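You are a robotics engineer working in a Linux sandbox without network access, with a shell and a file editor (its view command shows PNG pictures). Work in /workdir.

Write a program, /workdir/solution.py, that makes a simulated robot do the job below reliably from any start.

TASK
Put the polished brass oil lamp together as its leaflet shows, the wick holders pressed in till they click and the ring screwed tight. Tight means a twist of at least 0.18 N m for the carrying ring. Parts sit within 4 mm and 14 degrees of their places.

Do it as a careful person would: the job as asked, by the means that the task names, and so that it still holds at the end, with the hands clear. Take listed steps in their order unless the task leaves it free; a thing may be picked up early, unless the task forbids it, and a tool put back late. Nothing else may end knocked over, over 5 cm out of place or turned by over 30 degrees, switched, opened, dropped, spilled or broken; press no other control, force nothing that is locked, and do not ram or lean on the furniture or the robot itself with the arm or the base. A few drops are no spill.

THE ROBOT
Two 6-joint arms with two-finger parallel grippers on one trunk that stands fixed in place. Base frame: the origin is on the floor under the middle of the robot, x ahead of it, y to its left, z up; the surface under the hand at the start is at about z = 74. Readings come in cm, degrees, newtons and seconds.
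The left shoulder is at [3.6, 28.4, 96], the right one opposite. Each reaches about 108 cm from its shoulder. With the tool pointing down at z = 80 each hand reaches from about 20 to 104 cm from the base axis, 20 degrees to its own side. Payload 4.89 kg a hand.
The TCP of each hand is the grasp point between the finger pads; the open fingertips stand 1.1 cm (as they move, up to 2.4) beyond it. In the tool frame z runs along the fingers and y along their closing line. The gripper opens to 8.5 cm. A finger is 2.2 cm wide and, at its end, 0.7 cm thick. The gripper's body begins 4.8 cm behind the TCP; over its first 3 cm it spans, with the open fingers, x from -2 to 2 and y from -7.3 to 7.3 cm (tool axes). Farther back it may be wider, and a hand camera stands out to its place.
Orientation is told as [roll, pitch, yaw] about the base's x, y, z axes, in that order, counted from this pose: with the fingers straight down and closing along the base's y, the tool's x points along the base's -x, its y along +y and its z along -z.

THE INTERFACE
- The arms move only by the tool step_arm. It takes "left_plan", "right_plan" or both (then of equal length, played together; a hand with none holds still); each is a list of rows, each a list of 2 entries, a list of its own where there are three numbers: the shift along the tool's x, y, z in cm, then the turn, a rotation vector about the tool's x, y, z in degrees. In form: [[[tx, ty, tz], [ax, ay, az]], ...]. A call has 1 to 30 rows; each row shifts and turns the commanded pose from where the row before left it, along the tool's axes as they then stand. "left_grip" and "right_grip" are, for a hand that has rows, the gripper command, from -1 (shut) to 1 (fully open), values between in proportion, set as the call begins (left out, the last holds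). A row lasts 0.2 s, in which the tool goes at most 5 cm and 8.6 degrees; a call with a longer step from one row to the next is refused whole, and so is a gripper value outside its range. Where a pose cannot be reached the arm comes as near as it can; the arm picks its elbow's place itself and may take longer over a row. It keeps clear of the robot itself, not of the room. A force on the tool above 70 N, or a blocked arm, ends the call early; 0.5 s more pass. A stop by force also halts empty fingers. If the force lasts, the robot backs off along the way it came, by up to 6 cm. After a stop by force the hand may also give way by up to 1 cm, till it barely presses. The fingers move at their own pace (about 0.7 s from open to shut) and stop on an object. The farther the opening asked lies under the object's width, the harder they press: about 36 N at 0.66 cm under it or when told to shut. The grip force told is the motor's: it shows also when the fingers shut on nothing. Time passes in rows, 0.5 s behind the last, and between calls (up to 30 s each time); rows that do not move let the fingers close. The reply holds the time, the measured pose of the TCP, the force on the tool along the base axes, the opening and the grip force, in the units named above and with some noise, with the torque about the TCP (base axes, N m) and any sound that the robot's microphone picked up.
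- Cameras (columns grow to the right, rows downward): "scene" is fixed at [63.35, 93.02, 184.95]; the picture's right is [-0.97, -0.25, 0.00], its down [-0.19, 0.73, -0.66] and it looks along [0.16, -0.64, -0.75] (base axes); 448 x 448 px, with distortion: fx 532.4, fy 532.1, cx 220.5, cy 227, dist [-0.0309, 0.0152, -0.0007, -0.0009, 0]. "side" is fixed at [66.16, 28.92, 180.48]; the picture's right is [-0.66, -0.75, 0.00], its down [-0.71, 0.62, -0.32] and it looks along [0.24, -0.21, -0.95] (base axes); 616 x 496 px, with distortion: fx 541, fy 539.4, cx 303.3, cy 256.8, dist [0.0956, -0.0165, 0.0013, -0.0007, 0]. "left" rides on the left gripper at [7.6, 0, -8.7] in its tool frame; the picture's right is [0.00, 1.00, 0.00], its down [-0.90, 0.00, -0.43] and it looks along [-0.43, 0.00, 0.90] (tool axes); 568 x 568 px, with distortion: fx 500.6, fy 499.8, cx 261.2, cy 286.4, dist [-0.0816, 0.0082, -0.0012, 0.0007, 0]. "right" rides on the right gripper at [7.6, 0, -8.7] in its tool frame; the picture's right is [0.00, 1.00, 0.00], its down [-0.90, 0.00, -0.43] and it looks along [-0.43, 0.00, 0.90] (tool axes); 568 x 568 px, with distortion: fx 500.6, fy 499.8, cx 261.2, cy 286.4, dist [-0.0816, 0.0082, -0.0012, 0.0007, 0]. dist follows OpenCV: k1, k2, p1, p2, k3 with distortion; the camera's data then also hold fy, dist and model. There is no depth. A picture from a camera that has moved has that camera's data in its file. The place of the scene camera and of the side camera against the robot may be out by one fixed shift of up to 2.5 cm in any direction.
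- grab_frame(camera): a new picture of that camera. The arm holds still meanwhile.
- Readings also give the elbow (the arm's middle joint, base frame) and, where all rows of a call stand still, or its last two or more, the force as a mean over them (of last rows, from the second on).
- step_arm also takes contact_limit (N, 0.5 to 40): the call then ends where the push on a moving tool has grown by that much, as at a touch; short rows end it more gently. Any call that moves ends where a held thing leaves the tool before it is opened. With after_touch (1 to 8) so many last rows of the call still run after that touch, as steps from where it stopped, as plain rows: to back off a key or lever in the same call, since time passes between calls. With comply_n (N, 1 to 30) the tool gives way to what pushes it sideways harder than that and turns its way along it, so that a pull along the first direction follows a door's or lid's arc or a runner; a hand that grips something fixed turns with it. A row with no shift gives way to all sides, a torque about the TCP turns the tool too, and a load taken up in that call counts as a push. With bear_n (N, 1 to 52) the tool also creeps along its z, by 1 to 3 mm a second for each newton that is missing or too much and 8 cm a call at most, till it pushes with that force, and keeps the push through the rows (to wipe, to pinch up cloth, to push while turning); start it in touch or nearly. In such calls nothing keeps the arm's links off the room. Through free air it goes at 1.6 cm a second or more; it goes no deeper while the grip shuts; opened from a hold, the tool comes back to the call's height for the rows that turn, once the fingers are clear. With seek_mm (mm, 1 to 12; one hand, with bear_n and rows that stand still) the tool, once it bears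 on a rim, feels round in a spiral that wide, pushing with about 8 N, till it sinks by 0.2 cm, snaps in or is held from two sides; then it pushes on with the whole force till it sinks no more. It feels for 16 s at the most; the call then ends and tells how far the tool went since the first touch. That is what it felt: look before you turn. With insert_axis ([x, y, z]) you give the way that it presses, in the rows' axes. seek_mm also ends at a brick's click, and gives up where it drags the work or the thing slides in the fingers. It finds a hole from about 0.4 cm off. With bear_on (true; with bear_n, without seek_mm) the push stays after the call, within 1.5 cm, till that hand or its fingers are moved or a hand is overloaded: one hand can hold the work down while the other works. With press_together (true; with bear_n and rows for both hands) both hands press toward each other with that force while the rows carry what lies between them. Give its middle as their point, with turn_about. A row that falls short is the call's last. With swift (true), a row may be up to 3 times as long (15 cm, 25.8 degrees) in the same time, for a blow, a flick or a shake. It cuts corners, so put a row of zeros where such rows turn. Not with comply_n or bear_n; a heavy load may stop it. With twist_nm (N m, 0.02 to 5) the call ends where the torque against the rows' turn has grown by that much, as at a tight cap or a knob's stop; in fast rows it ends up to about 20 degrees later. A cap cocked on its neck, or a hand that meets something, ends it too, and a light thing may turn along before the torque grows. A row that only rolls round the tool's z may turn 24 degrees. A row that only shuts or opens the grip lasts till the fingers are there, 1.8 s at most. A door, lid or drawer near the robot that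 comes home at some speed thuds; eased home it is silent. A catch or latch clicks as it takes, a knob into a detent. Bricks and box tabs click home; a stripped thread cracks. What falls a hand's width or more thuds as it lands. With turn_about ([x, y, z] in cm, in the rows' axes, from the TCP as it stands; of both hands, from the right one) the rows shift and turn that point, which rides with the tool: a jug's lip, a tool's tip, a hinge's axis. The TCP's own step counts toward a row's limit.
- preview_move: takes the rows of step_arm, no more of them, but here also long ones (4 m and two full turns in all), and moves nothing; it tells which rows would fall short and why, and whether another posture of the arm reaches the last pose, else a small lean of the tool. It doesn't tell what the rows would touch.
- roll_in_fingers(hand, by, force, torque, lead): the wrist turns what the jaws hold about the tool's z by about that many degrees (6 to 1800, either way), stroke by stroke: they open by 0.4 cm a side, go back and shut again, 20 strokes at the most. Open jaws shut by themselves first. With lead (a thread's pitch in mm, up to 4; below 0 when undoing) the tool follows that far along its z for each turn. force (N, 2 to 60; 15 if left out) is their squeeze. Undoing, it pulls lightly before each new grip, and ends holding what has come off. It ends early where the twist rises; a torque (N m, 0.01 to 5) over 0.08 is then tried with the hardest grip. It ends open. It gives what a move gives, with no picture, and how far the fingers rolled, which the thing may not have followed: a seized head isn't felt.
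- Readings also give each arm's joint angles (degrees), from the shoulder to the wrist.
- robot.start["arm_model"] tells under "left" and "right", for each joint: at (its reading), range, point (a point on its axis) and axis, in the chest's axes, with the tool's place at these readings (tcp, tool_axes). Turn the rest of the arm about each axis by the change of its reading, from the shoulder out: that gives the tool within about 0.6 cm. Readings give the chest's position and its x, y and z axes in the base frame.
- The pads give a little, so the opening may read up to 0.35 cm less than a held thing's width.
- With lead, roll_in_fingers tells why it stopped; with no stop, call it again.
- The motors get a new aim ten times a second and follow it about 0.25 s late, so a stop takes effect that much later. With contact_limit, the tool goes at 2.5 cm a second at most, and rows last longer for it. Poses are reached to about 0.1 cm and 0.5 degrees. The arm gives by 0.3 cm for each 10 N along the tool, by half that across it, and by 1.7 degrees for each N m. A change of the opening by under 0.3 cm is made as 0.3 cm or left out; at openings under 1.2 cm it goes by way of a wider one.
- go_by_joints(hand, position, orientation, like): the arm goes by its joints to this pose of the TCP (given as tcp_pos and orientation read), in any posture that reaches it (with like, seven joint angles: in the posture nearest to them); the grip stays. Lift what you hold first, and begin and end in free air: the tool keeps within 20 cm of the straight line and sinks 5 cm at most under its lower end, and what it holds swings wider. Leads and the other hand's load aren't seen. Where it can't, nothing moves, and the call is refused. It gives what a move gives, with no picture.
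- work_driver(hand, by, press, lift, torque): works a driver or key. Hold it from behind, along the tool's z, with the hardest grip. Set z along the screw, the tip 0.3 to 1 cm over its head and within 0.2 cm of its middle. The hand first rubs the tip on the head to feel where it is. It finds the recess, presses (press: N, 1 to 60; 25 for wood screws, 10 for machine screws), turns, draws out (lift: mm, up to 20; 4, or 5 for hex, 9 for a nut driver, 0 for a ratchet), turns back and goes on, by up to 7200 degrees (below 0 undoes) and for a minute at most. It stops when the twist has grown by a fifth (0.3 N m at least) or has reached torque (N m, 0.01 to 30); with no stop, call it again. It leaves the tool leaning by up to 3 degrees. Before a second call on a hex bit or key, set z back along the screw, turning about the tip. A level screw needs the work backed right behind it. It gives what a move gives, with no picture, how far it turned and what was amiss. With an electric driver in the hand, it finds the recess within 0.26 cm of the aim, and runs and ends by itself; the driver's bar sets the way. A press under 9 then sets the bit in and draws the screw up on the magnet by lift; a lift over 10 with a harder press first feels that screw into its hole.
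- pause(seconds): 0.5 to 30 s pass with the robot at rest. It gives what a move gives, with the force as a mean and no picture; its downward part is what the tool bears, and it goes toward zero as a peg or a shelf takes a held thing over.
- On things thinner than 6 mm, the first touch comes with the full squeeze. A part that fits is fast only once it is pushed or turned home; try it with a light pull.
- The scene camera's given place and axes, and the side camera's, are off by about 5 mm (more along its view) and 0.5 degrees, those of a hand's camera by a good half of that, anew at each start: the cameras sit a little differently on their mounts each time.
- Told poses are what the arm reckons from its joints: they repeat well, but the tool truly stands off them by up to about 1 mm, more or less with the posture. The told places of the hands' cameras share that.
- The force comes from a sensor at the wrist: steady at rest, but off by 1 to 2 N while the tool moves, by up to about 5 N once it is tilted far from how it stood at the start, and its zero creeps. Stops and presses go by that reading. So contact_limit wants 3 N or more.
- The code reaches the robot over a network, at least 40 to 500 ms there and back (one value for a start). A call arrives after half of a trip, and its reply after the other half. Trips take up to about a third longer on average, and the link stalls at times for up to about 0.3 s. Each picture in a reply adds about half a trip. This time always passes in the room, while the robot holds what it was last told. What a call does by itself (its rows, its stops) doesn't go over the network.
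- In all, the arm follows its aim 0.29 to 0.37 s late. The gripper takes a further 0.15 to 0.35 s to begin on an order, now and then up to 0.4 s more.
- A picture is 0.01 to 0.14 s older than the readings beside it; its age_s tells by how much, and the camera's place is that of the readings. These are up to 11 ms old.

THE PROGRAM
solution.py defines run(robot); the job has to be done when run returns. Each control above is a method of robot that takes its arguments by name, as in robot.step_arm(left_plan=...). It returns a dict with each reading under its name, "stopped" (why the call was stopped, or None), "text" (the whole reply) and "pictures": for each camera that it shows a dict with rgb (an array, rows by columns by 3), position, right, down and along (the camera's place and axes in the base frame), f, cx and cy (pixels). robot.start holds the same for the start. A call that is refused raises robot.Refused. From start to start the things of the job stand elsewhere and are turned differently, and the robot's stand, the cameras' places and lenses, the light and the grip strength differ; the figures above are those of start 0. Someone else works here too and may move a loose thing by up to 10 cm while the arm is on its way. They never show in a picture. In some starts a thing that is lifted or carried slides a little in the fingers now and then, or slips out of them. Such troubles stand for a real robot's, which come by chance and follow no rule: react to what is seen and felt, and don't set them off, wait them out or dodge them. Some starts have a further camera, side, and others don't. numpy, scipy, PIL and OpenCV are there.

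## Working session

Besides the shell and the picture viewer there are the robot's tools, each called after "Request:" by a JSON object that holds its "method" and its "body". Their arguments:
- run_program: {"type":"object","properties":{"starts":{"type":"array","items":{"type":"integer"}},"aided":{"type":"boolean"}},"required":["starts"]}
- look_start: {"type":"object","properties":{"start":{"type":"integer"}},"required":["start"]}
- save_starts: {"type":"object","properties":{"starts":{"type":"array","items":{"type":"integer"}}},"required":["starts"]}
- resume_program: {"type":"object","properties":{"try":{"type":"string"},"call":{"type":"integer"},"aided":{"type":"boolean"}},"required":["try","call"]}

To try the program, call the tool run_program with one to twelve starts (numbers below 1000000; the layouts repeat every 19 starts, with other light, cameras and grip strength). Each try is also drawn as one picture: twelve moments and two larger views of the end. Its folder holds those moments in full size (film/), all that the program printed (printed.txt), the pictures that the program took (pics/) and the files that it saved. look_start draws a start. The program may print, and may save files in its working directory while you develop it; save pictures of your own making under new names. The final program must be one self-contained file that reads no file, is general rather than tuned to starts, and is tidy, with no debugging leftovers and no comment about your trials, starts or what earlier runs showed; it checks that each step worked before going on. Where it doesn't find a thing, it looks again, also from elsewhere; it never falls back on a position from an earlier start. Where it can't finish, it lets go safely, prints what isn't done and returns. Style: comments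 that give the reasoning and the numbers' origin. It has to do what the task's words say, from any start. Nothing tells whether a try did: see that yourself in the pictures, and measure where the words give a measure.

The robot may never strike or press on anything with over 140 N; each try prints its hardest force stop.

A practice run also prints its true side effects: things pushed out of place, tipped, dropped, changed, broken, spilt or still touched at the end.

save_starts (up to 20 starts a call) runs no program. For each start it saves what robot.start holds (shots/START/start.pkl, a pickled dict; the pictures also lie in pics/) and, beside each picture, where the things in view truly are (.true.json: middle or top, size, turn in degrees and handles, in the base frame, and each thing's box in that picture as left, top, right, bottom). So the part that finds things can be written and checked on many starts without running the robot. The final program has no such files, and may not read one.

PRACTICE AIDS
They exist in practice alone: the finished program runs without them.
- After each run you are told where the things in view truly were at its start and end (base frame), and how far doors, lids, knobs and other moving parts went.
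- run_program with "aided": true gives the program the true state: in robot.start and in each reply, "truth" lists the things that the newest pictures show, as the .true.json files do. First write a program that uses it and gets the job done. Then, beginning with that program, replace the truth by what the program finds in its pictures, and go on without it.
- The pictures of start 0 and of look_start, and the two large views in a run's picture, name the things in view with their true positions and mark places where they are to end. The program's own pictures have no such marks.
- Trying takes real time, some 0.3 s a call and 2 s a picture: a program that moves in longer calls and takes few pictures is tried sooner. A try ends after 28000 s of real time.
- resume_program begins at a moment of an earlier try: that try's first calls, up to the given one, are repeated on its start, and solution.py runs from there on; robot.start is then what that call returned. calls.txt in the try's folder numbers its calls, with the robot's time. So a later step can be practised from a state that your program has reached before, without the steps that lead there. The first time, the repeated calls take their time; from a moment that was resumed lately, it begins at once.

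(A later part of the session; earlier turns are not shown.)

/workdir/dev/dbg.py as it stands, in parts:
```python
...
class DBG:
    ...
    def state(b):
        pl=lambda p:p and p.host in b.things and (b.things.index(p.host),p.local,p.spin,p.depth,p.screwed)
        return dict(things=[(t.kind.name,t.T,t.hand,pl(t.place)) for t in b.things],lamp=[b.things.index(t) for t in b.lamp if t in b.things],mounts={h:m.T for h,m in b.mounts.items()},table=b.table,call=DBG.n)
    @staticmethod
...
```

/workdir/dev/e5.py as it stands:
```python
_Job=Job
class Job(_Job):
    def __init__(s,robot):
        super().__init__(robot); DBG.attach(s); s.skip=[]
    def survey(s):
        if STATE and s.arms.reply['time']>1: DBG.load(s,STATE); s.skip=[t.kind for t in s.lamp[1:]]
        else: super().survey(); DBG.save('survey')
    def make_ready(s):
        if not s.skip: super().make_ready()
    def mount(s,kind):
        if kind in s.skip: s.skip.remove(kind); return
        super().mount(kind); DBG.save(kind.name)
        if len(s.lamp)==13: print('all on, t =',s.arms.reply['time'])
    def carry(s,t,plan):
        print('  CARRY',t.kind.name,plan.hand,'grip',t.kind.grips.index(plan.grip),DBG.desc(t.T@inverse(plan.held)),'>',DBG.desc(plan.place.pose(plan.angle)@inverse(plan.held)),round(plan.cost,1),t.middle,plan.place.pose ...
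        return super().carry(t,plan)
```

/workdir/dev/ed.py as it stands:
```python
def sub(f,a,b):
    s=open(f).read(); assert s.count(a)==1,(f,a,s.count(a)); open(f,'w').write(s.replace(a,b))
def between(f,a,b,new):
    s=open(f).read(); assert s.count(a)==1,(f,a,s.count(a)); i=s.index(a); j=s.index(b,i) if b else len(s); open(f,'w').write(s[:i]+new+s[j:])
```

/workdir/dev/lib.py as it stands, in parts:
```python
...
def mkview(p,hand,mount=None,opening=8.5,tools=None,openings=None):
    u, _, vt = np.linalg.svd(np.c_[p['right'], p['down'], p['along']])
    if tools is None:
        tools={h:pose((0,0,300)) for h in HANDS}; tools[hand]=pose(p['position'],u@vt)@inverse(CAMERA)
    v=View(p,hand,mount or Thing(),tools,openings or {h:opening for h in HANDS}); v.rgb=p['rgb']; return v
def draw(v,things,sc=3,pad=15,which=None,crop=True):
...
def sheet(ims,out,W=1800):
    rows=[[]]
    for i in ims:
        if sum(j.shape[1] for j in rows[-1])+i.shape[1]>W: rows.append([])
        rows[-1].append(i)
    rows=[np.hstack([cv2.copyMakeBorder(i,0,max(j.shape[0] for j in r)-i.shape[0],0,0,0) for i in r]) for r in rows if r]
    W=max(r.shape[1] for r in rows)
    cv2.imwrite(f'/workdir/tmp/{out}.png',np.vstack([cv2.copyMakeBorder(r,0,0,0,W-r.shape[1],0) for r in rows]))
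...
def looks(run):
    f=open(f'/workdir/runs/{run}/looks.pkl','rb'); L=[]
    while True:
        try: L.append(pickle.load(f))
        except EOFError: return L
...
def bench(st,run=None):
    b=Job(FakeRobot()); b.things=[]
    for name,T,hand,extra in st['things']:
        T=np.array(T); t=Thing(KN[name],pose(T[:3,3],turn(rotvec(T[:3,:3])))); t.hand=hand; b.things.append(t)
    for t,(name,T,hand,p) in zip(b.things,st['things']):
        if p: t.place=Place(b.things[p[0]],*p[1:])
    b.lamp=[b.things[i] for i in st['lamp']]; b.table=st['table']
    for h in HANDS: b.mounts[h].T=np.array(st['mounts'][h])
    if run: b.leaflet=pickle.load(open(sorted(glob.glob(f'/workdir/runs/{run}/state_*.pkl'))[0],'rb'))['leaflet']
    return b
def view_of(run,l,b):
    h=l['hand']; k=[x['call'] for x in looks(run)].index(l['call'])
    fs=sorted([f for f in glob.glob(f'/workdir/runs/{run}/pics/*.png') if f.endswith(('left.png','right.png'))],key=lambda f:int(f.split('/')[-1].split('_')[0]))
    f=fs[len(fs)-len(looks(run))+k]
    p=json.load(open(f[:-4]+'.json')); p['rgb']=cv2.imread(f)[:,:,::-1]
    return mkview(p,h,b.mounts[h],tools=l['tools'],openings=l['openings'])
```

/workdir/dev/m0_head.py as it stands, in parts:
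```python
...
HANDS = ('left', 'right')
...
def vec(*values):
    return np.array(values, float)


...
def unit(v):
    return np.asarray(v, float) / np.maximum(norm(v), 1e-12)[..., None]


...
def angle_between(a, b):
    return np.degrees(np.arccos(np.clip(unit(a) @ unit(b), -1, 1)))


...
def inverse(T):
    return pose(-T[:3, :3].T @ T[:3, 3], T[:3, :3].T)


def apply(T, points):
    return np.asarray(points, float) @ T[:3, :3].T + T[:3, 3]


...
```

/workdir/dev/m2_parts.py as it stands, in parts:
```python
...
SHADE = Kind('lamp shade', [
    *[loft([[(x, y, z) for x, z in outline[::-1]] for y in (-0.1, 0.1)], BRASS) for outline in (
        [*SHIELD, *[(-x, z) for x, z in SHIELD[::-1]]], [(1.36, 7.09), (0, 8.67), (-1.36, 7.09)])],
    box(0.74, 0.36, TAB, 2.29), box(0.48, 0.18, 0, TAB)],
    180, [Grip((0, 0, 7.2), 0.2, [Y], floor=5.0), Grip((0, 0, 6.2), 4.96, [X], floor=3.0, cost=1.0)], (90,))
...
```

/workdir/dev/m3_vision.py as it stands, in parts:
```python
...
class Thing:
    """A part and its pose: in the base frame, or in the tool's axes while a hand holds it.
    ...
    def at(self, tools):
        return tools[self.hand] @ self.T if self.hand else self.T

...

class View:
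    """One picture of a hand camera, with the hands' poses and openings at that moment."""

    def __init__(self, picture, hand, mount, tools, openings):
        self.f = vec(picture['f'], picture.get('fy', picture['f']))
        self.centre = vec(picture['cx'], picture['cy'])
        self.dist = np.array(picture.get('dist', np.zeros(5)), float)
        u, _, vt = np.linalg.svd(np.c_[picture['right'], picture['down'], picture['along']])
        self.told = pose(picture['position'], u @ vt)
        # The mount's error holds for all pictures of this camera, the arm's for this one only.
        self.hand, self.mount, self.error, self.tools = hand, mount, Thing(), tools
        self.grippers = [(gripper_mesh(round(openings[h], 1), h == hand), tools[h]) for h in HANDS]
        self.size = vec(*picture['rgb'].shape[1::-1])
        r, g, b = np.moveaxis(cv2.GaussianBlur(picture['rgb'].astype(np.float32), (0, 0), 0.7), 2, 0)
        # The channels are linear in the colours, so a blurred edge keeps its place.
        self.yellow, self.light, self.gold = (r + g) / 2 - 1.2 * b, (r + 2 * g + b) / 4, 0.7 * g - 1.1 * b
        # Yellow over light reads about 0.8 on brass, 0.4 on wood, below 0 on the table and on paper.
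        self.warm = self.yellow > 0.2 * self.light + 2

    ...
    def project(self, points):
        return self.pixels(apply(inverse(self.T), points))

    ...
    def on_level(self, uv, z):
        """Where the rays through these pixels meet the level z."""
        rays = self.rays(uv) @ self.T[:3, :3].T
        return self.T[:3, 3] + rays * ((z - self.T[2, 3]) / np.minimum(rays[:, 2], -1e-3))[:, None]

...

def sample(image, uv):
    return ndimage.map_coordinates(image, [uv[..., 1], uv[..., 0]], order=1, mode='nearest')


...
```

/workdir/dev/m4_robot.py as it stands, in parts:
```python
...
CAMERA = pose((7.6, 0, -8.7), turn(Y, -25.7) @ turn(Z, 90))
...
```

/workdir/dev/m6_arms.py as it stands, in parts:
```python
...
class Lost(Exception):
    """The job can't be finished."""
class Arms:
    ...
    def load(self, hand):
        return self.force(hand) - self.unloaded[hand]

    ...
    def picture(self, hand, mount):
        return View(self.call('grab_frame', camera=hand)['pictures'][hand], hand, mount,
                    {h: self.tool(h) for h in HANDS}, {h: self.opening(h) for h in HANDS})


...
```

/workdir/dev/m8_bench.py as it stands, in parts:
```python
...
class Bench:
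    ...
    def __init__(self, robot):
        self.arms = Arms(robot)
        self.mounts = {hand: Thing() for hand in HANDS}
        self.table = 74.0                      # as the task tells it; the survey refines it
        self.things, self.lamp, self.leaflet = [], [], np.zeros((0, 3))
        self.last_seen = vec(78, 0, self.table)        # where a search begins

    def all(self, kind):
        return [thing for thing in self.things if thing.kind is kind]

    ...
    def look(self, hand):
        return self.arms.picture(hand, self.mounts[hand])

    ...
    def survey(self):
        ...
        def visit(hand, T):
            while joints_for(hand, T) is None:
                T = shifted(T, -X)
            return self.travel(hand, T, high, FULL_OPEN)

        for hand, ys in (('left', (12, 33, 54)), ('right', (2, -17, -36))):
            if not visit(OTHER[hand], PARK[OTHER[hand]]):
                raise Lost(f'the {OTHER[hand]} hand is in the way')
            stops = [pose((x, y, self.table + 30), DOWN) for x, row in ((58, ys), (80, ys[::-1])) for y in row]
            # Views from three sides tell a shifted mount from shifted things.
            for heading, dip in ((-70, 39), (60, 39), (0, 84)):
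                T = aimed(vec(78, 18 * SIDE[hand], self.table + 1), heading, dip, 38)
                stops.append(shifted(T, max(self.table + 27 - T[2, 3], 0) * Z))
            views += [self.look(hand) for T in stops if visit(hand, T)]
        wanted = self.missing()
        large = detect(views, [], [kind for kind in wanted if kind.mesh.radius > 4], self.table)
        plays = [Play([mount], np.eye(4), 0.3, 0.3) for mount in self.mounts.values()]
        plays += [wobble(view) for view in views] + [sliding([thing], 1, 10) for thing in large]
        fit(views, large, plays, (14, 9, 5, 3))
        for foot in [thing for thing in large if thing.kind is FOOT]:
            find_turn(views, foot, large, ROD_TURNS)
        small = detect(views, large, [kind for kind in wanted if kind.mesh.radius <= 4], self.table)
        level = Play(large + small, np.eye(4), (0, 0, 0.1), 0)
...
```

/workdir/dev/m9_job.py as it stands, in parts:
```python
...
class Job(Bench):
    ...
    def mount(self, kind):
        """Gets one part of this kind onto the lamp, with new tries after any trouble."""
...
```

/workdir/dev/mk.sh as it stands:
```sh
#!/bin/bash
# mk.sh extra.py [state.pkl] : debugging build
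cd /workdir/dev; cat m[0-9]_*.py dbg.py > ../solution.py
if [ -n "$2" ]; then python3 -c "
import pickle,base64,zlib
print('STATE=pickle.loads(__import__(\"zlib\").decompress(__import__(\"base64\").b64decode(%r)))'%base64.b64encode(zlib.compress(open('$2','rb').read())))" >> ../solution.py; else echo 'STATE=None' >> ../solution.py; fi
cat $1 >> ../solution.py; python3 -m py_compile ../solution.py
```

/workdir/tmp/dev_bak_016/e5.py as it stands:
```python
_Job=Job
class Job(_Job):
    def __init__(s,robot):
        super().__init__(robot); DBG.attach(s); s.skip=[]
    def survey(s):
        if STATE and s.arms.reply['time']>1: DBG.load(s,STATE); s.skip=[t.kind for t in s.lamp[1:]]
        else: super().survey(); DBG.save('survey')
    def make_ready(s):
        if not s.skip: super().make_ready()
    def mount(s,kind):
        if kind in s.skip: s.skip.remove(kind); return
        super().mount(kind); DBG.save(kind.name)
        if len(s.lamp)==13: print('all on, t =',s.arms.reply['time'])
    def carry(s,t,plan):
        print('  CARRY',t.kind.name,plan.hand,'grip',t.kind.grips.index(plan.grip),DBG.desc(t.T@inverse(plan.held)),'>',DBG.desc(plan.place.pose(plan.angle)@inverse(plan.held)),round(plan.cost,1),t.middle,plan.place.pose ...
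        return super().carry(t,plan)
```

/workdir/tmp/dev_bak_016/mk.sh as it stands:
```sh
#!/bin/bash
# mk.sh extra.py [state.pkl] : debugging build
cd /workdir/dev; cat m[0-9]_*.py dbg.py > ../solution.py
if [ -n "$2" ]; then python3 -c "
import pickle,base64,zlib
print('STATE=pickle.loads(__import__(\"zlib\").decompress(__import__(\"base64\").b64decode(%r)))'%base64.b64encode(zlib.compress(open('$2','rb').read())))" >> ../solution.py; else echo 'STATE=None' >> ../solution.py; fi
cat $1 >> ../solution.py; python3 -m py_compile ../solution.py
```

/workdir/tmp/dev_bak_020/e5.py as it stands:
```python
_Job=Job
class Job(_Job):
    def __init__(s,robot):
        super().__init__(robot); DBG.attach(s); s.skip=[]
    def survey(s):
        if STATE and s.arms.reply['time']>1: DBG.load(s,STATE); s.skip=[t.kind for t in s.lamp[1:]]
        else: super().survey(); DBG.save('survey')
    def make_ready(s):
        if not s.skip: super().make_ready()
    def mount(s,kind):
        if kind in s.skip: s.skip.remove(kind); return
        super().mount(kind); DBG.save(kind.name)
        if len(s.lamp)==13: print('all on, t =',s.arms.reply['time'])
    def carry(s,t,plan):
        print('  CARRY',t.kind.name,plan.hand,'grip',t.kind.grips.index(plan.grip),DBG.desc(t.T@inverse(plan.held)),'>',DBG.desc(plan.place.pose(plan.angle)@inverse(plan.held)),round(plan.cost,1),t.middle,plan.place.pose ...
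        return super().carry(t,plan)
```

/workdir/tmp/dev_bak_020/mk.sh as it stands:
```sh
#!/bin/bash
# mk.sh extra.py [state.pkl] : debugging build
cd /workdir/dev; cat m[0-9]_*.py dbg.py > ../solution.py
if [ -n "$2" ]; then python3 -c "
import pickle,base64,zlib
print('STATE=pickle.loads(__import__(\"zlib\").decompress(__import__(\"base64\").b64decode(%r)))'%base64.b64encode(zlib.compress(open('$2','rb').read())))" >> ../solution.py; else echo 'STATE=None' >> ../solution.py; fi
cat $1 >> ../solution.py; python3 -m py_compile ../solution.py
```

```bash
cd /workdir/dev; python3 - <<'EOF'
from ed import *
sub('m3_vision.py','''class View:
    """One picture''','''class Mount(Thing):
    """The errors of a hand's camera: T corrects its place, gains its brightness and colour cast."""

    gains = 1.0


class View:
    """One picture''')
sub('m3_vision.py','''        r, g, b = np.moveaxis(cv2.GaussianBlur(picture['rgb'].astype(np.float32), (0, 0), 0.7), 2, 0)
''','''        self.colours = cv2.GaussianBlur(picture['rgb'].astype(np.float32), (0, 0), 0.7)
        self.develop()

    def develop(self):
        r, g, b = np.moveaxis(self.colours * np.float32(self.mount.gains), 2, 0)
''')
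sub('m3_vision.py','''def sample(image, uv):''','''def balance(views):
    """Sets a camera's gains from pictures whose middle thirds show mostly the table. The colour
    limits in this program hold where the table reads red 86, green 99, blue 79."""
    thirds = np.vstack([np.array_split(view.colours[::4, ::4], 3)[1].reshape(-1, 3) for view in views])
    views[0].mount.gains = vec(86, 99, 79) / np.maximum(np.median(thirds, 0), 1)
    for view in views:
        view.develop()


def sample(image, uv):''')
sub('m8_bench.py','self.mounts = {hand: Thing() for hand in HANDS}','self.mounts = {hand: Mount() for hand in HANDS}')
sub('m8_bench.py','''            views += [self.look(hand) for T in stops if visit(hand, T)]
''','''            own = [self.look(hand) for T in stops if visit(hand, T)]
            if not own:
                raise Lost(f'the {hand} hand can not get over the table')
            balance(own)
            views += own
''')
sub('dbg.py',"table=b.table,call=DBG.n)","gains={h:m.gains for h,m in b.mounts.items()},table=b.table,call=DBG.n)")
sub('dbg.py',"        for h in HANDS: b.mounts[h].T=np.array(st['mounts'][h])","        for h in HANDS: b.mounts[h].T=np.array(st['mounts'][h]); b.mounts[h].gains=st.get('gains',{}).get(h,1.0)")
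sub('lib.py',"    for h in HANDS: b.mounts[h].T=np.array(st['mounts'][h])","    for h in HANDS: b.mounts[h].T=np.array(st['mounts'][h]); b.mounts[h].gains=st.get('gains',{}).get(h,1.0)")
sub('lib.py',"mount or Thing()","mount or Mount()")
EOF
cat t_detect.py; ls ../shots | head -30 | tr '\n' ' '; du -sh ../shots ../runs; df -h /workdir | tail -1
```

```text
exec(open('/workdir/dev/lib.py').read())
for s in map(int,sys.argv[1:]):
    mounts={h:Thing() for h in HANDS}
    views=[mkview(p,c,mounts[c]) for n,c,p in pics(f'007_start{s}')[2:]]
    t0=_time.time()
    wanted=[FOOT,*STACK,*[WICK]*4,BLOCK,FULL_RACK]
    things=detect(views,[],wanted,74)
    t1=_time.time()
    large=[t for t in things if t.kind.mesh.radius>4]; small=[t for t in things if t not in large]
    plays=[Play([mounts[h]],np.eye(4),0.3,0.3) for h in HANDS]+[wobble(v) for v in views]
    level=Play(things,np.eye(4),(0,0,0.2),0)
    pl=[sliding([t],1,10) for t in large]
    fit(views,things,plays+pl,(14,9,5))
    ps=[sliding([t],1,10) for t in small]
    fit(views,things,ps,(8,5,3))
    fit(views,things,plays+pl+ps+[level],(3,2,2))
    print('start',s,len(things),'of',len(wanted),round(t1-t0,1),round(_time.time()-t1,1),'s', [np.r_[mounts[h].T[:3,3],rotvec(mounts[h].T[:3,:3])] for h in HANDS],'level',things[0].T[2,3].round(2))
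    tr=truth0(s); o=[]
    for t in things:
        c=[x for x in tr if x['name']==t.kind.name]
        if c:
            x=min(c,key=lambda x:norm(t.middle[:2]-x['centre'][:2])); d=t.middle[:2]-x['centre'][:2]
            yaw=wrap(heading_of(t.T[:3,2] if t.kind is WICK else t.T[:3,0])-x['yaw'],360 if t.kind is WICK else t.kind.spin or .001)
            o.append(f"{t.kind.name[-4:]} {d[0]:.2f},{d[1]:.2f},{yaw:.0f}|{support(views,t,things)[0]:.2f}")
        else: o.append(f"{t.kind.name[:4]} {t.middle[0]:.2f},{t.middle[1]:.2f},{wrap(heading_of(t.T[:3,0]),90):.1f}")
    print('   ','  '.join(o)); print('    wob',np.std([v.error.T[:3,3] for v in views],0),np.abs([v.error.T[:3,3] for v in views]).max().round(2))
    pickle.dump(([(t.kind.name,t.T) for t in things],{h:mounts[h].T for h in HANDS}),open(f'/workdir/tmp/det{s}.pkl','wb'))
0 1 10 11 12 13 14 15 16 17 18 2 3 4 5 6 7 8 9 92M	../shots
2.6G	../runs
/dev/vda        252G  4.1G   78G   5% /
```

Request:
{"method": "save_starts", "body": {"starts": [200,201,202,203,204,205,206,207,208,209,210,211,212,213,214,215,216,217,218,219]}}

```text
shots/200: start.pkl, pics/000_scene.true.json, pics/000_right.true.json, pics/000_left.true.json, pics/000_side.true.json
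shots/201: start.pkl, pics/000_scene.true.json, pics/000_right.true.json, pics/000_left.true.json, pics/000_side.true.json
shots/202: start.pkl, pics/000_scene.true.json, pics/000_right.true.json, pics/000_left.true.json, pics/000_side.true.json
shots/203: start.pkl, pics/000_scene.true.json, pics/000_right.true.json, pics/000_left.true.json, pics/000_side.true.json
shots/204: start.pkl, pics/000_scene.true.json, pics/000_right.true.json, pics/000_left.true.json, pics/000_side.true.json
shots/205: start.pkl, pics/000_scene.true.json, pics/000_right.true.json, pics/000_left.true.json, pics/000_side.true.json
shots/206: start.pkl, pics/000_scene.true.json, pics/000_right.true.json, pics/000_left.true.json, pics/000_side.true.json
shots/207: start.pkl, pics/000_scene.true.json, pics/000_right.true.json, pics/000_left.true.json, pics/000_side.true.json
shots/208: start.pkl, pics/000_scene.true.json, pics/000_right.true.json, pics/000_left.true.json, pics/000_side.true.json
shots/209: start.pkl, pics/000_scene.true.json, pics/000_right.true.json, pics/000_left.true.json, pics/000_side.true.json
shots/210: start.pkl, pics/000_scene.true.json, pics/000_right.true.json, pics/000_left.true.json, pics/000_side.true.json
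shots/211: start.pkl, pics/000_scene.true.json, pics/000_right.true.json, pics/000_left.true.json, pics/000_side.true.json
shots/212: start.pkl, pics/000_scene.true.json, pics/000_right.true.json, pics/000_left.true.json, pics/000_side.true.json
shots/213: start.pkl, pics/000_scene.true.json, pics/000_right.true.json, pics/000_left.true.json, pics/000_side.true.json
shots/214: start.pkl, pics/000_scene.true.json, pics/000_right.true.json, pics/000_left.true.json, pics/000_side.true.json
shots/215: start.pkl, pics/000_scene.true.json, pics/000_right.true.json, pics/000_left.true.json, pics/000_side.true.json
shots/216: start.pkl, pics/000_scene.true.json, pics/000_right.true.json, pics/000_left.true.json, pics/000_side.true.json
shots/217: start.pkl, pics/000_scene.true.json, pics/000_right.true.json, pics/000_left.true.json, pics/000_side.true.json
shots/218: start.pkl, pics/000_scene.true.json, pics/000_right.true.json, pics/000_left.true.json, pics/000_side.true.json
shots/219: start.pkl, pics/000_scene.true.json, pics/000_right.true.json, pics/000_left.true.json, pics/000_side.true.json
```

Request:
{"method": "save_starts", "body": {"starts": [220,221,222,223,224,225,226,227,228,229,230,231,232,233,234,235,236,237,238,239]}}

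```text
shots/220: start.pkl, pics/000_scene.true.json, pics/000_right.true.json, pics/000_left.true.json, pics/000_side.true.json
shots/221: start.pkl, pics/000_scene.true.json, pics/000_right.true.json, pics/000_left.true.json, pics/000_side.true.json
shots/222: start.pkl, pics/000_scene.true.json, pics/000_right.true.json, pics/000_left.true.json, pics/000_side.true.json
shots/223: start.pkl, pics/000_scene.true.json, pics/000_right.true.json, pics/000_left.true.json, pics/000_side.true.json
shots/224: start.pkl, pics/000_scene.true.json, pics/000_right.true.json, pics/000_left.true.json, pics/000_side.true.json
shots/225: start.pkl, pics/000_scene.true.json, pics/000_right.true.json, pics/000_left.true.json, pics/000_side.true.json
shots/226: start.pkl, pics/000_scene.true.json, pics/000_right.true.json, pics/000_left.true.json, pics/000_side.true.json
shots/227: start.pkl, pics/000_scene.true.json, pics/000_right.true.json, pics/000_left.true.json, pics/000_side.true.json
shots/228: start.pkl, pics/000_scene.true.json, pics/000_right.true.json, pics/000_left.true.json, pics/000_side.true.json
shots/229: start.pkl, pics/000_scene.true.json, pics/000_right.true.json, pics/000_left.true.json, pics/000_side.true.json
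shots/230: start.pkl, pics/000_scene.true.json, pics/000_right.true.json, pics/000_left.true.json, pics/000_side.true.json
shots/231: start.pkl, pics/000_scene.true.json, pics/000_right.true.json, pics/000_left.true.json, pics/000_side.true.json
shots/232: start.pkl, pics/000_scene.true.json, pics/000_right.true.json, pics/000_left.true.json, pics/000_side.true.json
shots/233: start.pkl, pics/000_scene.true.json, pics/000_right.true.json, pics/000_left.true.json, pics/000_side.true.json
shots/234: start.pkl, pics/000_scene.true.json, pics/000_right.true.json, pics/000_left.true.json, pics/000_side.true.json
shots/235: start.pkl, pics/000_scene.true.json, pics/000_right.true.json, pics/000_left.true.json, pics/000_side.true.json
shots/236: start.pkl, pics/000_scene.true.json, pics/000_right.true.json, pics/000_left.true.json, pics/000_side.true.json
shots/237: start.pkl, pics/000_scene.true.json, pics/000_right.true.json, pics/000_left.true.json, pics/000_side.true.json
shots/238: start.pkl, pics/000_scene.true.json, pics/000_right.true.json, pics/000_left.true.json, pics/000_side.true.json
shots/239: start.pkl, pics/000_scene.true.json, pics/000_right.true.json, pics/000_left.true.json, pics/000_side.true.json
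```

```bash
cd /workdir/dev; cat > t_cam.py <<'EOF'
from lib import *
rows=[]
def stats(tag,p):
    im=p['rgb'].astype(np.float32); v=mkview(p,'left')
    g=np.stack(np.meshgrid(np.arange(4,564,4.),np.arange(4,360,4.)),-1).reshape(-1,2); P=v.on_level(g,74)
    ok=(P[:,0]>60)&(P[:,0]<90)&(abs(P[:,1]-10)<50); gi=g[ok].astype(int)
    if ok.sum()<200: return
    c=np.median(im[gi[:,1],gi[:,0]],0); G=im[...,1]
    hp=G-cv2.GaussianBlur(G,(0,0),2); noise=1.48*np.median(abs(hp[gi[:,1],gi[:,0]]))/c[1]*100
    gr=lambda s:np.hypot(*np.gradient(cv2.GaussianBlur(G,(0,0),s)))
    a,b=gr(.7),gr(2.5); top=b>np.percentile(b,99); sharp=np.percentile(a[top],90)/np.percentile(b[top],90)
    rows.append((tag,c[1],c[0]/c[1],c[2]/c[1],noise,sharp,p['f']))
for d in sorted(glob.glob('/workdir/shots/*')):
    st=pickle.load(open(d+'/start.pkl','rb'))
    for h in HANDS: stats(d.split('/')[-1]+h[0],st['pictures'][h])
for d in sorted(glob.glob('/workdir/runs/02[01]_*')+glob.glob('/workdir/runs/01[569]_*')):
    for h in HANDS:
        f=f'{d}/pics/000_{h}.png'
        try: p=json.load(open(f[:-4]+'.json')); p['rgb']=cv2.imread(f)[:,:,::-1]
        except Exception: continue
        stats('run'+d.split('start')[-1]+h[0],p)
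print(len(rows))
for k,name in enumerate(['G','R/G','B/G','noise%','sharp','f'],1):
    r=sorted(rows,key=lambda x:x[k]); f=lambda x:f'{x[0]}:{x[k]:.2f}'
    print(name,*map(f,r[:5]),'| median',f'{r[len(r)//2][k]:.2f}','|',*map(f,r[-6:]))
EOF
python3 t_cam.py
```

```text
214
G 17l:82.00 run103l:82.00 run103l:82.00 238l:83.00 run116r:83.00 | median 98.00 | 205l:119.00 run128r:119.00 201l:120.00 206r:123.00 run134l:123.00 228r:132.00
R/G run110r:0.78 run110r:0.78 211r:0.79 7l:0.82 202l:0.82 | median 0.88 | run120l:0.94 237l:0.95 14l:0.95 15r:0.96 236r:0.98 run136r:1.16
B/G run136r:0.66 run102l:0.73 run131l:0.73 236r:0.74 222r:0.75 | median 0.79 | 209r:0.83 7l:0.84 211r:0.84 run102r:0.85 run110r:0.86 run110r:0.86
noise% 4l:0.71 run104r:0.72 run134l:0.75 run118l:0.76 3r:0.76 | median 1.40 | run121r:2.74 200r:2.74 11l:2.82 204r:2.91 204l:2.94 234r:3.04
sharp 16r:1.84 run121l:1.92 run121l:1.92 16l:1.94 run131l:1.95 | median 2.41 | run101l:2.84 run101l:2.84 run120l:2.85 run134r:2.85 211r:2.89 230r:2.91
f 0l:500.60 0r:500.60 1l:500.60 1r:500.60 10l:500.60 | median 500.60 | run135l:500.60 run135r:500.60 run136l:500.60 run136r:500.60 run137l:500.60 run137r:500.60
```

```bash
cd /workdir/dev; ./mk.sh e5.py
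```

```text
(no output)
```

Request:
{"method": "run_program", "body": {"starts": [136,228,234,204,16,236,211,238], "aided": true}}

```text
start 136: the program ran to its end; ended at 1003 s after 471 calls; force stops 0; side effects: none; picture: runs/024_start136/film.png
truly, at the start (base frame, cm): baluster middle [74.9, 33.6, 76.3], turned 36.0 degrees; drip pan middle [92.0, 32.1, 74.9], turned -119.0 degrees; shade bracket middle [62.2, 42.2, 74.7], turned -103.0 degrees; oil font middle [90.4, -13.7, 75.8], turned 15.0 degrees; font lid middle [68.8, 11.0, 76.1], turned 116.0 degrees; lamp shade middle [85.0, -24.2, 78.6], turned -90.0 degrees; lamp shade middle [85.0, -29.8, 78.6], turned -90.0 degrees; wick holder middle [81.0, -15.3, 74.7], turned -15.0 degrees; wick holder middle [75.0, -7.4, 74.7], turned 98.0 degrees; wick holder middle [64.5, -25.0, 74.7], turned 88.0 degrees; wick holder middle [71.6, -4.4, 74.7], turned 91.0 degrees; carrying ring middle [61.0, 21.1, 74.9], turned 68.0 degrees; lamp foot middle [81.0, 10.0, 83.5], turned -90.0 degrees
truly, at the end (base frame, cm): baluster middle [81.0, 10.0, 78.9], turned -8.0 degrees; drip pan middle [81.0, 10.0, 82.1], turned -137.0 degrees; shade bracket middle [81.0, 10.0, 83.7], turned -90.0 degrees; oil font middle [81.0, 10.0, 86.2], turned -1.0 degrees; font lid middle [81.0, 9.9, 90.1], turned 115.0 degrees; lamp shade middle [80.9, 2.4, 87.4], turned -90.0 degrees; lamp shade middle [81.1, 17.6, 87.4], turned -90.0 degrees; wick holder middle [85.0, 5.9, 88.6], turned -137.0 degrees; wick holder middle [77.1, 14.0, 88.6], turned 179.0 degrees; wick holder middle [77.0, 6.0, 88.6], turned -180.0 degrees; wick holder middle [85.1, 13.9, 88.6], turned 135.0 degrees; carrying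 ring middle [81.0, 10.0, 94.9], turned 55.0 degrees
41 baluster: it is not where it was
469 all on, t = 992.4

start 228: the program ran to its end; ended at 1147 s after 517 calls; force stops 0; side effects: none; picture: runs/024_start228/film.png
truly, at the start (base frame, cm): baluster middle [75.8, 8.1, 76.3], turned -89.0 degrees; drip pan middle [87.3, 26.9, 74.9], turned 92.0 degrees; shade bracket middle [88.2, 45.3, 74.7], turned 58.0 degrees; oil font middle [92.2, -17.6, 75.8], turned -51.0 degrees; font lid middle [77.5, 40.3, 76.1], turned 122.0 degrees; lamp shade middle [90.0, -29.2, 78.6], turned -90.0 degrees; lamp shade middle [90.0, -34.8, 78.6], turned -90.0 degrees; wick holder middle [75.6, 19.3, 74.7], turned 57.0 degrees; wick holder middle [79.1, -34.2, 74.7], turned 119.0 degrees; wick holder middle [74.7, 1.5, 74.7], turned -101.0 degrees; wick holder middle [87.9, -6.0, 74.7], turned 154.0 degrees; carrying ring middle [78.0, -24.2, 74.9], turned 113.0 degrees; lamp foot middle [86.0, 5.0, 83.5], turned -90.0 degrees
truly, at the end (base frame, cm): baluster middle [86.1, 5.0, 78.9], turned -89.0 degrees; drip pan middle [85.9, 5.1, 82.1], turned 79.0 degrees; shade bracket middle [86.0, 5.0, 83.7], turned -90.0 degrees; oil font middle [86.0, 5.0, 86.2], turned -90.0 degrees; font lid middle [86.0, 5.1, 90.1], turned 91.0 degrees; lamp shade middle [86.1, 12.6, 87.4], turned -90.0 degrees; lamp shade middle [85.9, -2.6, 87.4], turned -90.0 degrees; wick holder middle [90.0, 9.0, 88.6], turned 132.0 degrees; wick holder middle [90.0, 1.0, 88.6], turned -136.0 degrees; wick holder middle [82.0, 9.1, 88.5], turned 161.0 degrees; wick holder middle [82.0, 1.1, 88.6], turned -156.0 degrees; carrying ring middle [86.0, 5.1, 94.9], turned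 54.0 degrees
90 drip pan: the fingers missed it
515 all on, t = 1135.0

start 234: the program ran to its end; ended at 1015 s after 456 calls; force stops 0; side effects: none; picture: runs/024_start234/film.png
truly, at the start (base frame, cm): baluster middle [91.8, 9.4, 76.3], turned 120.0 degrees; drip pan middle [73.6, 24.1, 74.9], turned -105.0 degrees; shade bracket middle [91.5, 40.7, 74.7], turned -91.0 degrees; oil font middle [72.1, -41.0, 75.8], turned 161.0 degrees; font lid middle [101.7, 26.9, 76.1], turned -119.0 degrees; lamp shade middle [85.0, -29.2, 78.6], turned -90.0 degrees; lamp shade middle [85.0, -34.8, 78.6], turned -90.0 degrees; wick holder middle [67.4, -5.0, 74.7], turned -52.0 degrees; wick holder middle [61.8, -16.6, 74.7], turned 31.0 degrees; wick holder middle [82.8, -13.8, 74.7], turned -91.0 degrees; wick holder middle [67.1, 5.9, 74.7], turned -17.0 degrees; carrying ring middle [82.8, -6.6, 74.9], turned 139.0 degrees; lamp foot middle [81.0, 5.0, 83.5], turned -90.0 degrees
truly, at the end (base frame, cm): baluster middle [81.1, 5.1, 78.9], turned 119.0 degrees; drip pan middle [81.0, 5.1, 82.1], turned -120.0 degrees; shade bracket middle [81.0, 5.1, 83.7], turned -91.0 degrees; oil font middle [81.0, 5.1, 86.2], turned 179.0 degrees; font lid middle [81.0, 5.1, 90.1], turned -137.0 degrees; lamp shade middle [81.0, 12.6, 87.4], turned -91.0 degrees; lamp shade middle [80.8, -2.5, 87.4], turned -91.0 degrees; wick holder middle [77.0, 9.1, 88.6], turned 132.0 degrees; wick holder middle [84.9, 1.0, 88.6], turned -138.0 degrees; wick holder middle [76.9, 1.1, 88.6], turned -134.0 degrees; wick holder middle [85.0, 9.0, 88.6], turned 131.0 degrees; carrying ring middle [81.0, 5.1, 94.9], turned 51.0 degrees
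454 all on, t = 1004.6

start 204: the program ran to its end; ended at 1367 s after 520 calls; force stops 0; side effects: none; picture: runs/024_start204/film.png
truly, at the start (base frame, cm): baluster middle [68.1, 36.8, 76.3], turned -157.0 degrees; drip pan middle [95.2, 23.7, 74.9], turned -155.0 degrees; shade bracket middle [110.1, 38.8, 74.7], turned -168.0 degrees; oil font middle [91.0, -16.0, 75.8], turned 150.0 degrees; font lid middle [76.1, 35.5, 76.1], turned 119.0 degrees; lamp shade middle [90.0, -29.2, 78.6], turned -90.0 degrees; lamp shade middle [90.0, -34.8, 78.6], turned -90.0 degrees; wick holder middle [75.2, -2.6, 74.7], turned -77.0 degrees; wick holder middle [96.0, -28.1, 74.7], turned -140.0 degrees; wick holder middle [79.2, -19.5, 74.7], turned 176.0 degrees; wick holder middle [108.9, -35.3, 74.7], turned -146.0 degrees; carrying ring middle [71.3, 5.8, 74.9], turned 52.0 degrees
truly, at the end (base frame, cm): baluster middle [86.1, 4.9, 78.9], turned 171.0 degrees; drip pan middle [85.9, 4.9, 82.1], turned -173.0 degrees; shade bracket middle [85.9, 4.9, 83.7], turned 89.0 degrees; oil font middle [86.0, 4.9, 86.2], turned 179.0 degrees; font lid middle [86.0, 4.9, 90.1], turned 90.0 degrees; lamp shade middle [86.0, 12.5, 87.4], turned -90.0 degrees; lamp shade middle [85.9, -2.7, 87.4], turned -90.0 degrees; wick holder middle [90.1, 8.9, 88.6], turned 131.0 degrees; wick holder middle [82.1, 8.9, 88.6], turned 169.0 degrees; wick holder middle [90.0, 0.9, 88.6], turned -121.0 degrees; wick holder middle [82.0, 0.9, 88.5], turned 151.0 degrees; carrying ring middle [86.0, 5.0, 94.9], turned 53.0 degrees
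112 oil font: it is not where it was
442 wick holder: it is not where it was
518 all on, t = 1354.5

start 16: the program ran to its end; ended at 1072 s after 507 calls; force stops 0; side effects: none; picture: runs/024_start16/film.png
truly, at the start (base frame, cm): baluster middle [95.5, 35.8, 76.3], turned -87.0 degrees; drip pan middle [82.4, 30.2, 74.9], turned 12.0 degrees; shade bracket middle [64.4, 36.7, 74.7], turned 76.0 degrees; oil font middle [92.5, -11.0, 75.8], turned -1.0 degrees; font lid middle [72.4, 43.5, 76.1], turned -64.0 degrees; lamp shade middle [85.0, -24.2, 78.6], turned -90.0 degrees; lamp shade middle [85.0, -29.8, 78.6], turned -90.0 degrees; wick holder middle [84.1, -7.5, 74.7], turned 28.0 degrees; wick holder middle [60.2, -21.1, 74.7], turned 86.0 degrees; wick holder middle [74.3, -26.0, 74.7], turned 175.0 degrees; wick holder middle [72.7, 0.0, 74.7], turned 172.0 degrees; carrying ring middle [64.1, 17.4, 74.9], turned 113.0 degrees; lamp foot middle [81.0, 10.0, 83.5], turned -90.0 degrees
truly, at the end (base frame, cm): baluster middle [81.0, 10.0, 78.9], turned -98.0 degrees; drip pan middle [80.9, 10.0, 82.1], turned -8.0 degrees; shade bracket middle [80.9, 10.0, 83.7], turned 88.0 degrees; oil font middle [81.0, 10.0, 86.2], turned -1.0 degrees; font lid middle [80.9, 10.0, 90.1], turned -96.0 degrees; lamp shade middle [80.7, 2.4, 87.4], turned -91.0 degrees; lamp shade middle [81.1, 17.5, 87.4], turned -91.0 degrees; wick holder middle [76.9, 6.1, 88.6], turned -154.0 degrees; wick holder middle [85.1, 13.9, 88.6], turned 104.0 degrees; wick holder middle [77.1, 14.1, 88.6], turned 157.0 degrees; wick holder middle [84.9, 5.9, 88.6], turned 148.0 degrees; carrying ring middle [81.0, 10.1, 94.9], turned 52.0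 degrees
263 wick holder: stopped in row 5 (left hand): the held thing left the tool; the commanded pose is now the measured one
315 wick holder: it is not where it was
367 wick holder: stopped in row 5 (right hand): the held thing left the tool; the commanded pose is now the measured one
505 all on, t = 1060.4

start 236: the program ran to its end; ended at 1018 s after 502 calls; force stops 0; side effects: none; picture: runs/024_start236/film.png
truly, at the start (base frame, cm): baluster middle [67.8, 26.6, 76.3], turned -121.0 degrees; drip pan middle [85.6, 25.8, 74.9], turned -89.0 degrees; shade bracket middle [86.9, 38.0, 74.7], turned 172.0 degrees; oil font middle [88.4, -6.6, 75.8], turned -32.0 degrees; font lid middle [62.2, 43.8, 76.1], turned 164.0 degrees; lamp shade middle [85.0, -24.2, 78.6], turned -90.0 degrees; lamp shade middle [85.0, -29.8, 78.6], turned -90.0 degrees; wick holder middle [92.7, 7.9, 74.7], turned 2.0 degrees; wick holder middle [77.4, -38.9, 74.7], turned 151.0 degrees; wick holder middle [84.2, -17.6, 74.7], turned -143.0 degrees; wick holder middle [70.8, 0.0, 74.7], turned 158.0 degrees; carrying ring middle [70.9, -30.8, 74.9], turned -41.0 degrees; lamp foot middle [81.0, 10.0, 83.5], turned -90.0 degrees
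truly, at the end (base frame, cm): baluster middle [81.1, 9.9, 78.9], turned -135.0 degrees; drip pan middle [81.0, 9.9, 82.1], turned -106.0 degrees; shade bracket middle [80.9, 9.9, 83.7], turned 89.0 degrees; oil font middle [81.0, 9.9, 86.2], turned -1.0 degrees; font lid middle [80.9, 9.9, 90.1], turned 130.0 degrees; lamp shade middle [80.8, 2.3, 87.4], turned -91.0 degrees; lamp shade middle [81.1, 17.5, 87.4], turned -91.0 degrees; wick holder middle [77.0, 14.0, 88.5], turned -174.0 degrees; wick holder middle [84.9, 5.9, 88.6], turned -139.0 degrees; wick holder middle [76.9, 6.0, 88.5], turned -112.0 degrees; wick holder middle [85.0, 13.9, 88.6], turned 135.0 degrees; carrying ring middle [81.0, 10.0, 94.9], turned 51.0 degrees
103 shade bracket: it is not where it was
500 all on, t = 1007.2

start 211: the program ran to its end; ended at 1135 s after 495 calls; force stops 0; side effects: none; picture: runs/024_start211/film.png
truly, at the start (base frame, cm): baluster middle [63.4, 15.0, 76.3], turned -5.0 degrees; drip pan middle [77.7, 32.7, 74.9], turned 90.0 degrees; shade bracket middle [81.9, 49.4, 74.7], turned -25.0 degrees; oil font middle [87.2, -0.5, 75.8], turned -91.0 degrees; font lid middle [67.8, 47.5, 76.1], turned -121.0 degrees; lamp shade middle [85.0, -19.2, 78.6], turned -90.0 degrees; lamp shade middle [85.0, -24.8, 78.6], turned -90.0 degrees; wick holder middle [95.9, 10.5, 74.7], turned 146.0 degrees; wick holder middle [68.9, 11.2, 74.7], turned 70.0 degrees; wick holder middle [67.9, 20.9, 74.7], turned 6.0 degrees; wick holder middle [82.4, -12.6, 74.7], turned 90.0 degrees; carrying ring middle [74.1, 0.1, 74.9], turned -68.0 degrees; lamp foot middle [81.0, 15.0, 83.5], turned -90.0 degrees
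truly, at the end (base frame, cm): baluster middle [81.0, 15.0, 78.9], turned -4.0 degrees; drip pan middle [81.0, 15.0, 82.1], turned 75.0 degrees; shade bracket middle [81.0, 15.1, 83.7], turned -90.0 degrees; oil font middle [81.1, 15.0, 86.2], turned -90.0 degrees; font lid middle [81.1, 15.1, 90.1], turned -152.0 degrees; lamp shade middle [81.0, 7.4, 87.4], turned -90.0 degrees; lamp shade middle [81.0, 22.6, 87.4], turned -90.0 degrees; wick holder middle [85.1, 19.0, 88.6], turned 124.0 degrees; wick holder middle [77.1, 19.0, 88.5], turned 74.0 degrees; wick holder middle [77.0, 11.0, 88.6], turned -174.0 degrees; wick holder middle [85.0, 11.0, 88.6], turned -126.0 degrees; carrying ring middle [81.0, 15.1, 94.9], turned 54.0 degrees
492 all on, t = 1122.5

start 238: the program ran to its end; ended at 1085 s after 491 calls; force stops 0; side effects: none; picture: runs/024_start238/film.png
truly, at the start (base frame, cm): baluster middle [70.4, 12.2, 76.3], turned 93.0 degrees; drip pan middle [89.0, 31.6, 74.9], turned -65.0 degrees; shade bracket middle [90.3, 55.3, 74.7], turned 70.0 degrees; oil font middle [85.3, -9.4, 75.8], turned -157.0 degrees; font lid middle [73.9, 40.3, 76.1], turned 114.0 degrees; lamp shade middle [90.0, -19.2, 78.6], turned -90.0 degrees; lamp shade middle [90.0, -24.8, 78.6], turned -90.0 degrees; wick holder middle [80.1, -27.8, 74.7], turned -156.0 degrees; wick holder middle [98.9, 9.2, 74.7], turned 17.0 degrees; wick holder middle [66.4, 26.7, 74.7], turned -77.0 degrees; wick holder middle [66.5, -18.9, 74.7], turned 35.0 degrees; carrying ring middle [67.8, -2.0, 74.9], turned 172.0 degrees; lamp foot middle [86.0, 15.0, 83.5], turned -90.0 degrees
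truly, at the end (base frame, cm): baluster middle [86.1, 15.0, 78.9], turned 98.0 degrees; drip pan middle [86.1, 15.0, 82.1], turned -79.0 degrees; shade bracket middle [86.0, 15.1, 83.7], turned -87.0 degrees; oil font middle [86.1, 15.1, 86.2], turned -177.0 degrees; font lid middle [86.0, 15.0, 90.1], turned 89.0 degrees; lamp shade middle [85.7, 22.7, 87.4], turned -87.0 degrees; lamp shade middle [86.4, 7.5, 87.4], turned -87.0 degrees; wick holder middle [82.3, 10.8, 88.6], turned -177.0 degrees; wick holder middle [81.8, 18.8, 88.5], turned 147.0 degrees; wick holder middle [89.8, 19.3, 88.6], turned 137.0 degrees; wick holder middle [90.3, 11.3, 88.6], turned -132.0 degrees; carrying ring middle [86.1, 15.1, 94.9], turned 56.0 degrees
411 wick holder: it is not where it was
488 all on, t = 1072.3
```

```bash
cd /workdir/dev; cat > t_shade.py <<'EOF'
from lib import *
run='024_start211'; LL=looks(run); c=[]
for l in LL:
    b=bench(l)
    for t in b.all(SHADE):
        T=t.at(l['tools']); cam=l['tools'][l['hand']]@CAMERA; p=apply(T,(0,0,5)); loc=apply(inverse(cam),p)
        if angle_between(loc,Z)<24 and loc[2]<42:
            side=unit(cam[:3,3]-p)@T[:3,1]; c.append((side,loc[2],l['call'],l,p))
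c.sort(key=lambda x:x[0]); ims=[]
for side,d,n,l,p in c[:2]+c[-2:]:
    b=bench(l); v=view_of(run,l,b); u=v.project(p[None])[0].astype(int); r=int(6*500/d)
    im=cv2.copyMakeBorder(v.rgb[:,:,::-1],200,200,200,200,0)[u[1]+200-r:u[1]+200+r,u[0]+200-r:u[0]+200+r][::-1,::-1]
    ims.append(cv2.resize(im,(330,330),interpolation=cv2.INTER_CUBIC)); print(round(side,2),round(d),n)
sheet(ims,'shade')
EOF
python3 t_shade.py; ls /workdir/tmp | grep -i leaf
```

```text
-0.01 15 470
-0.01 13 484
0.69 37 483
0.83 28 464
leaf0.npy
leaf1.npy
leaf2.npy
leaf3.npy
leaf4.npy
leaf5.npy
leaf6.npy
leaf7.npy
```

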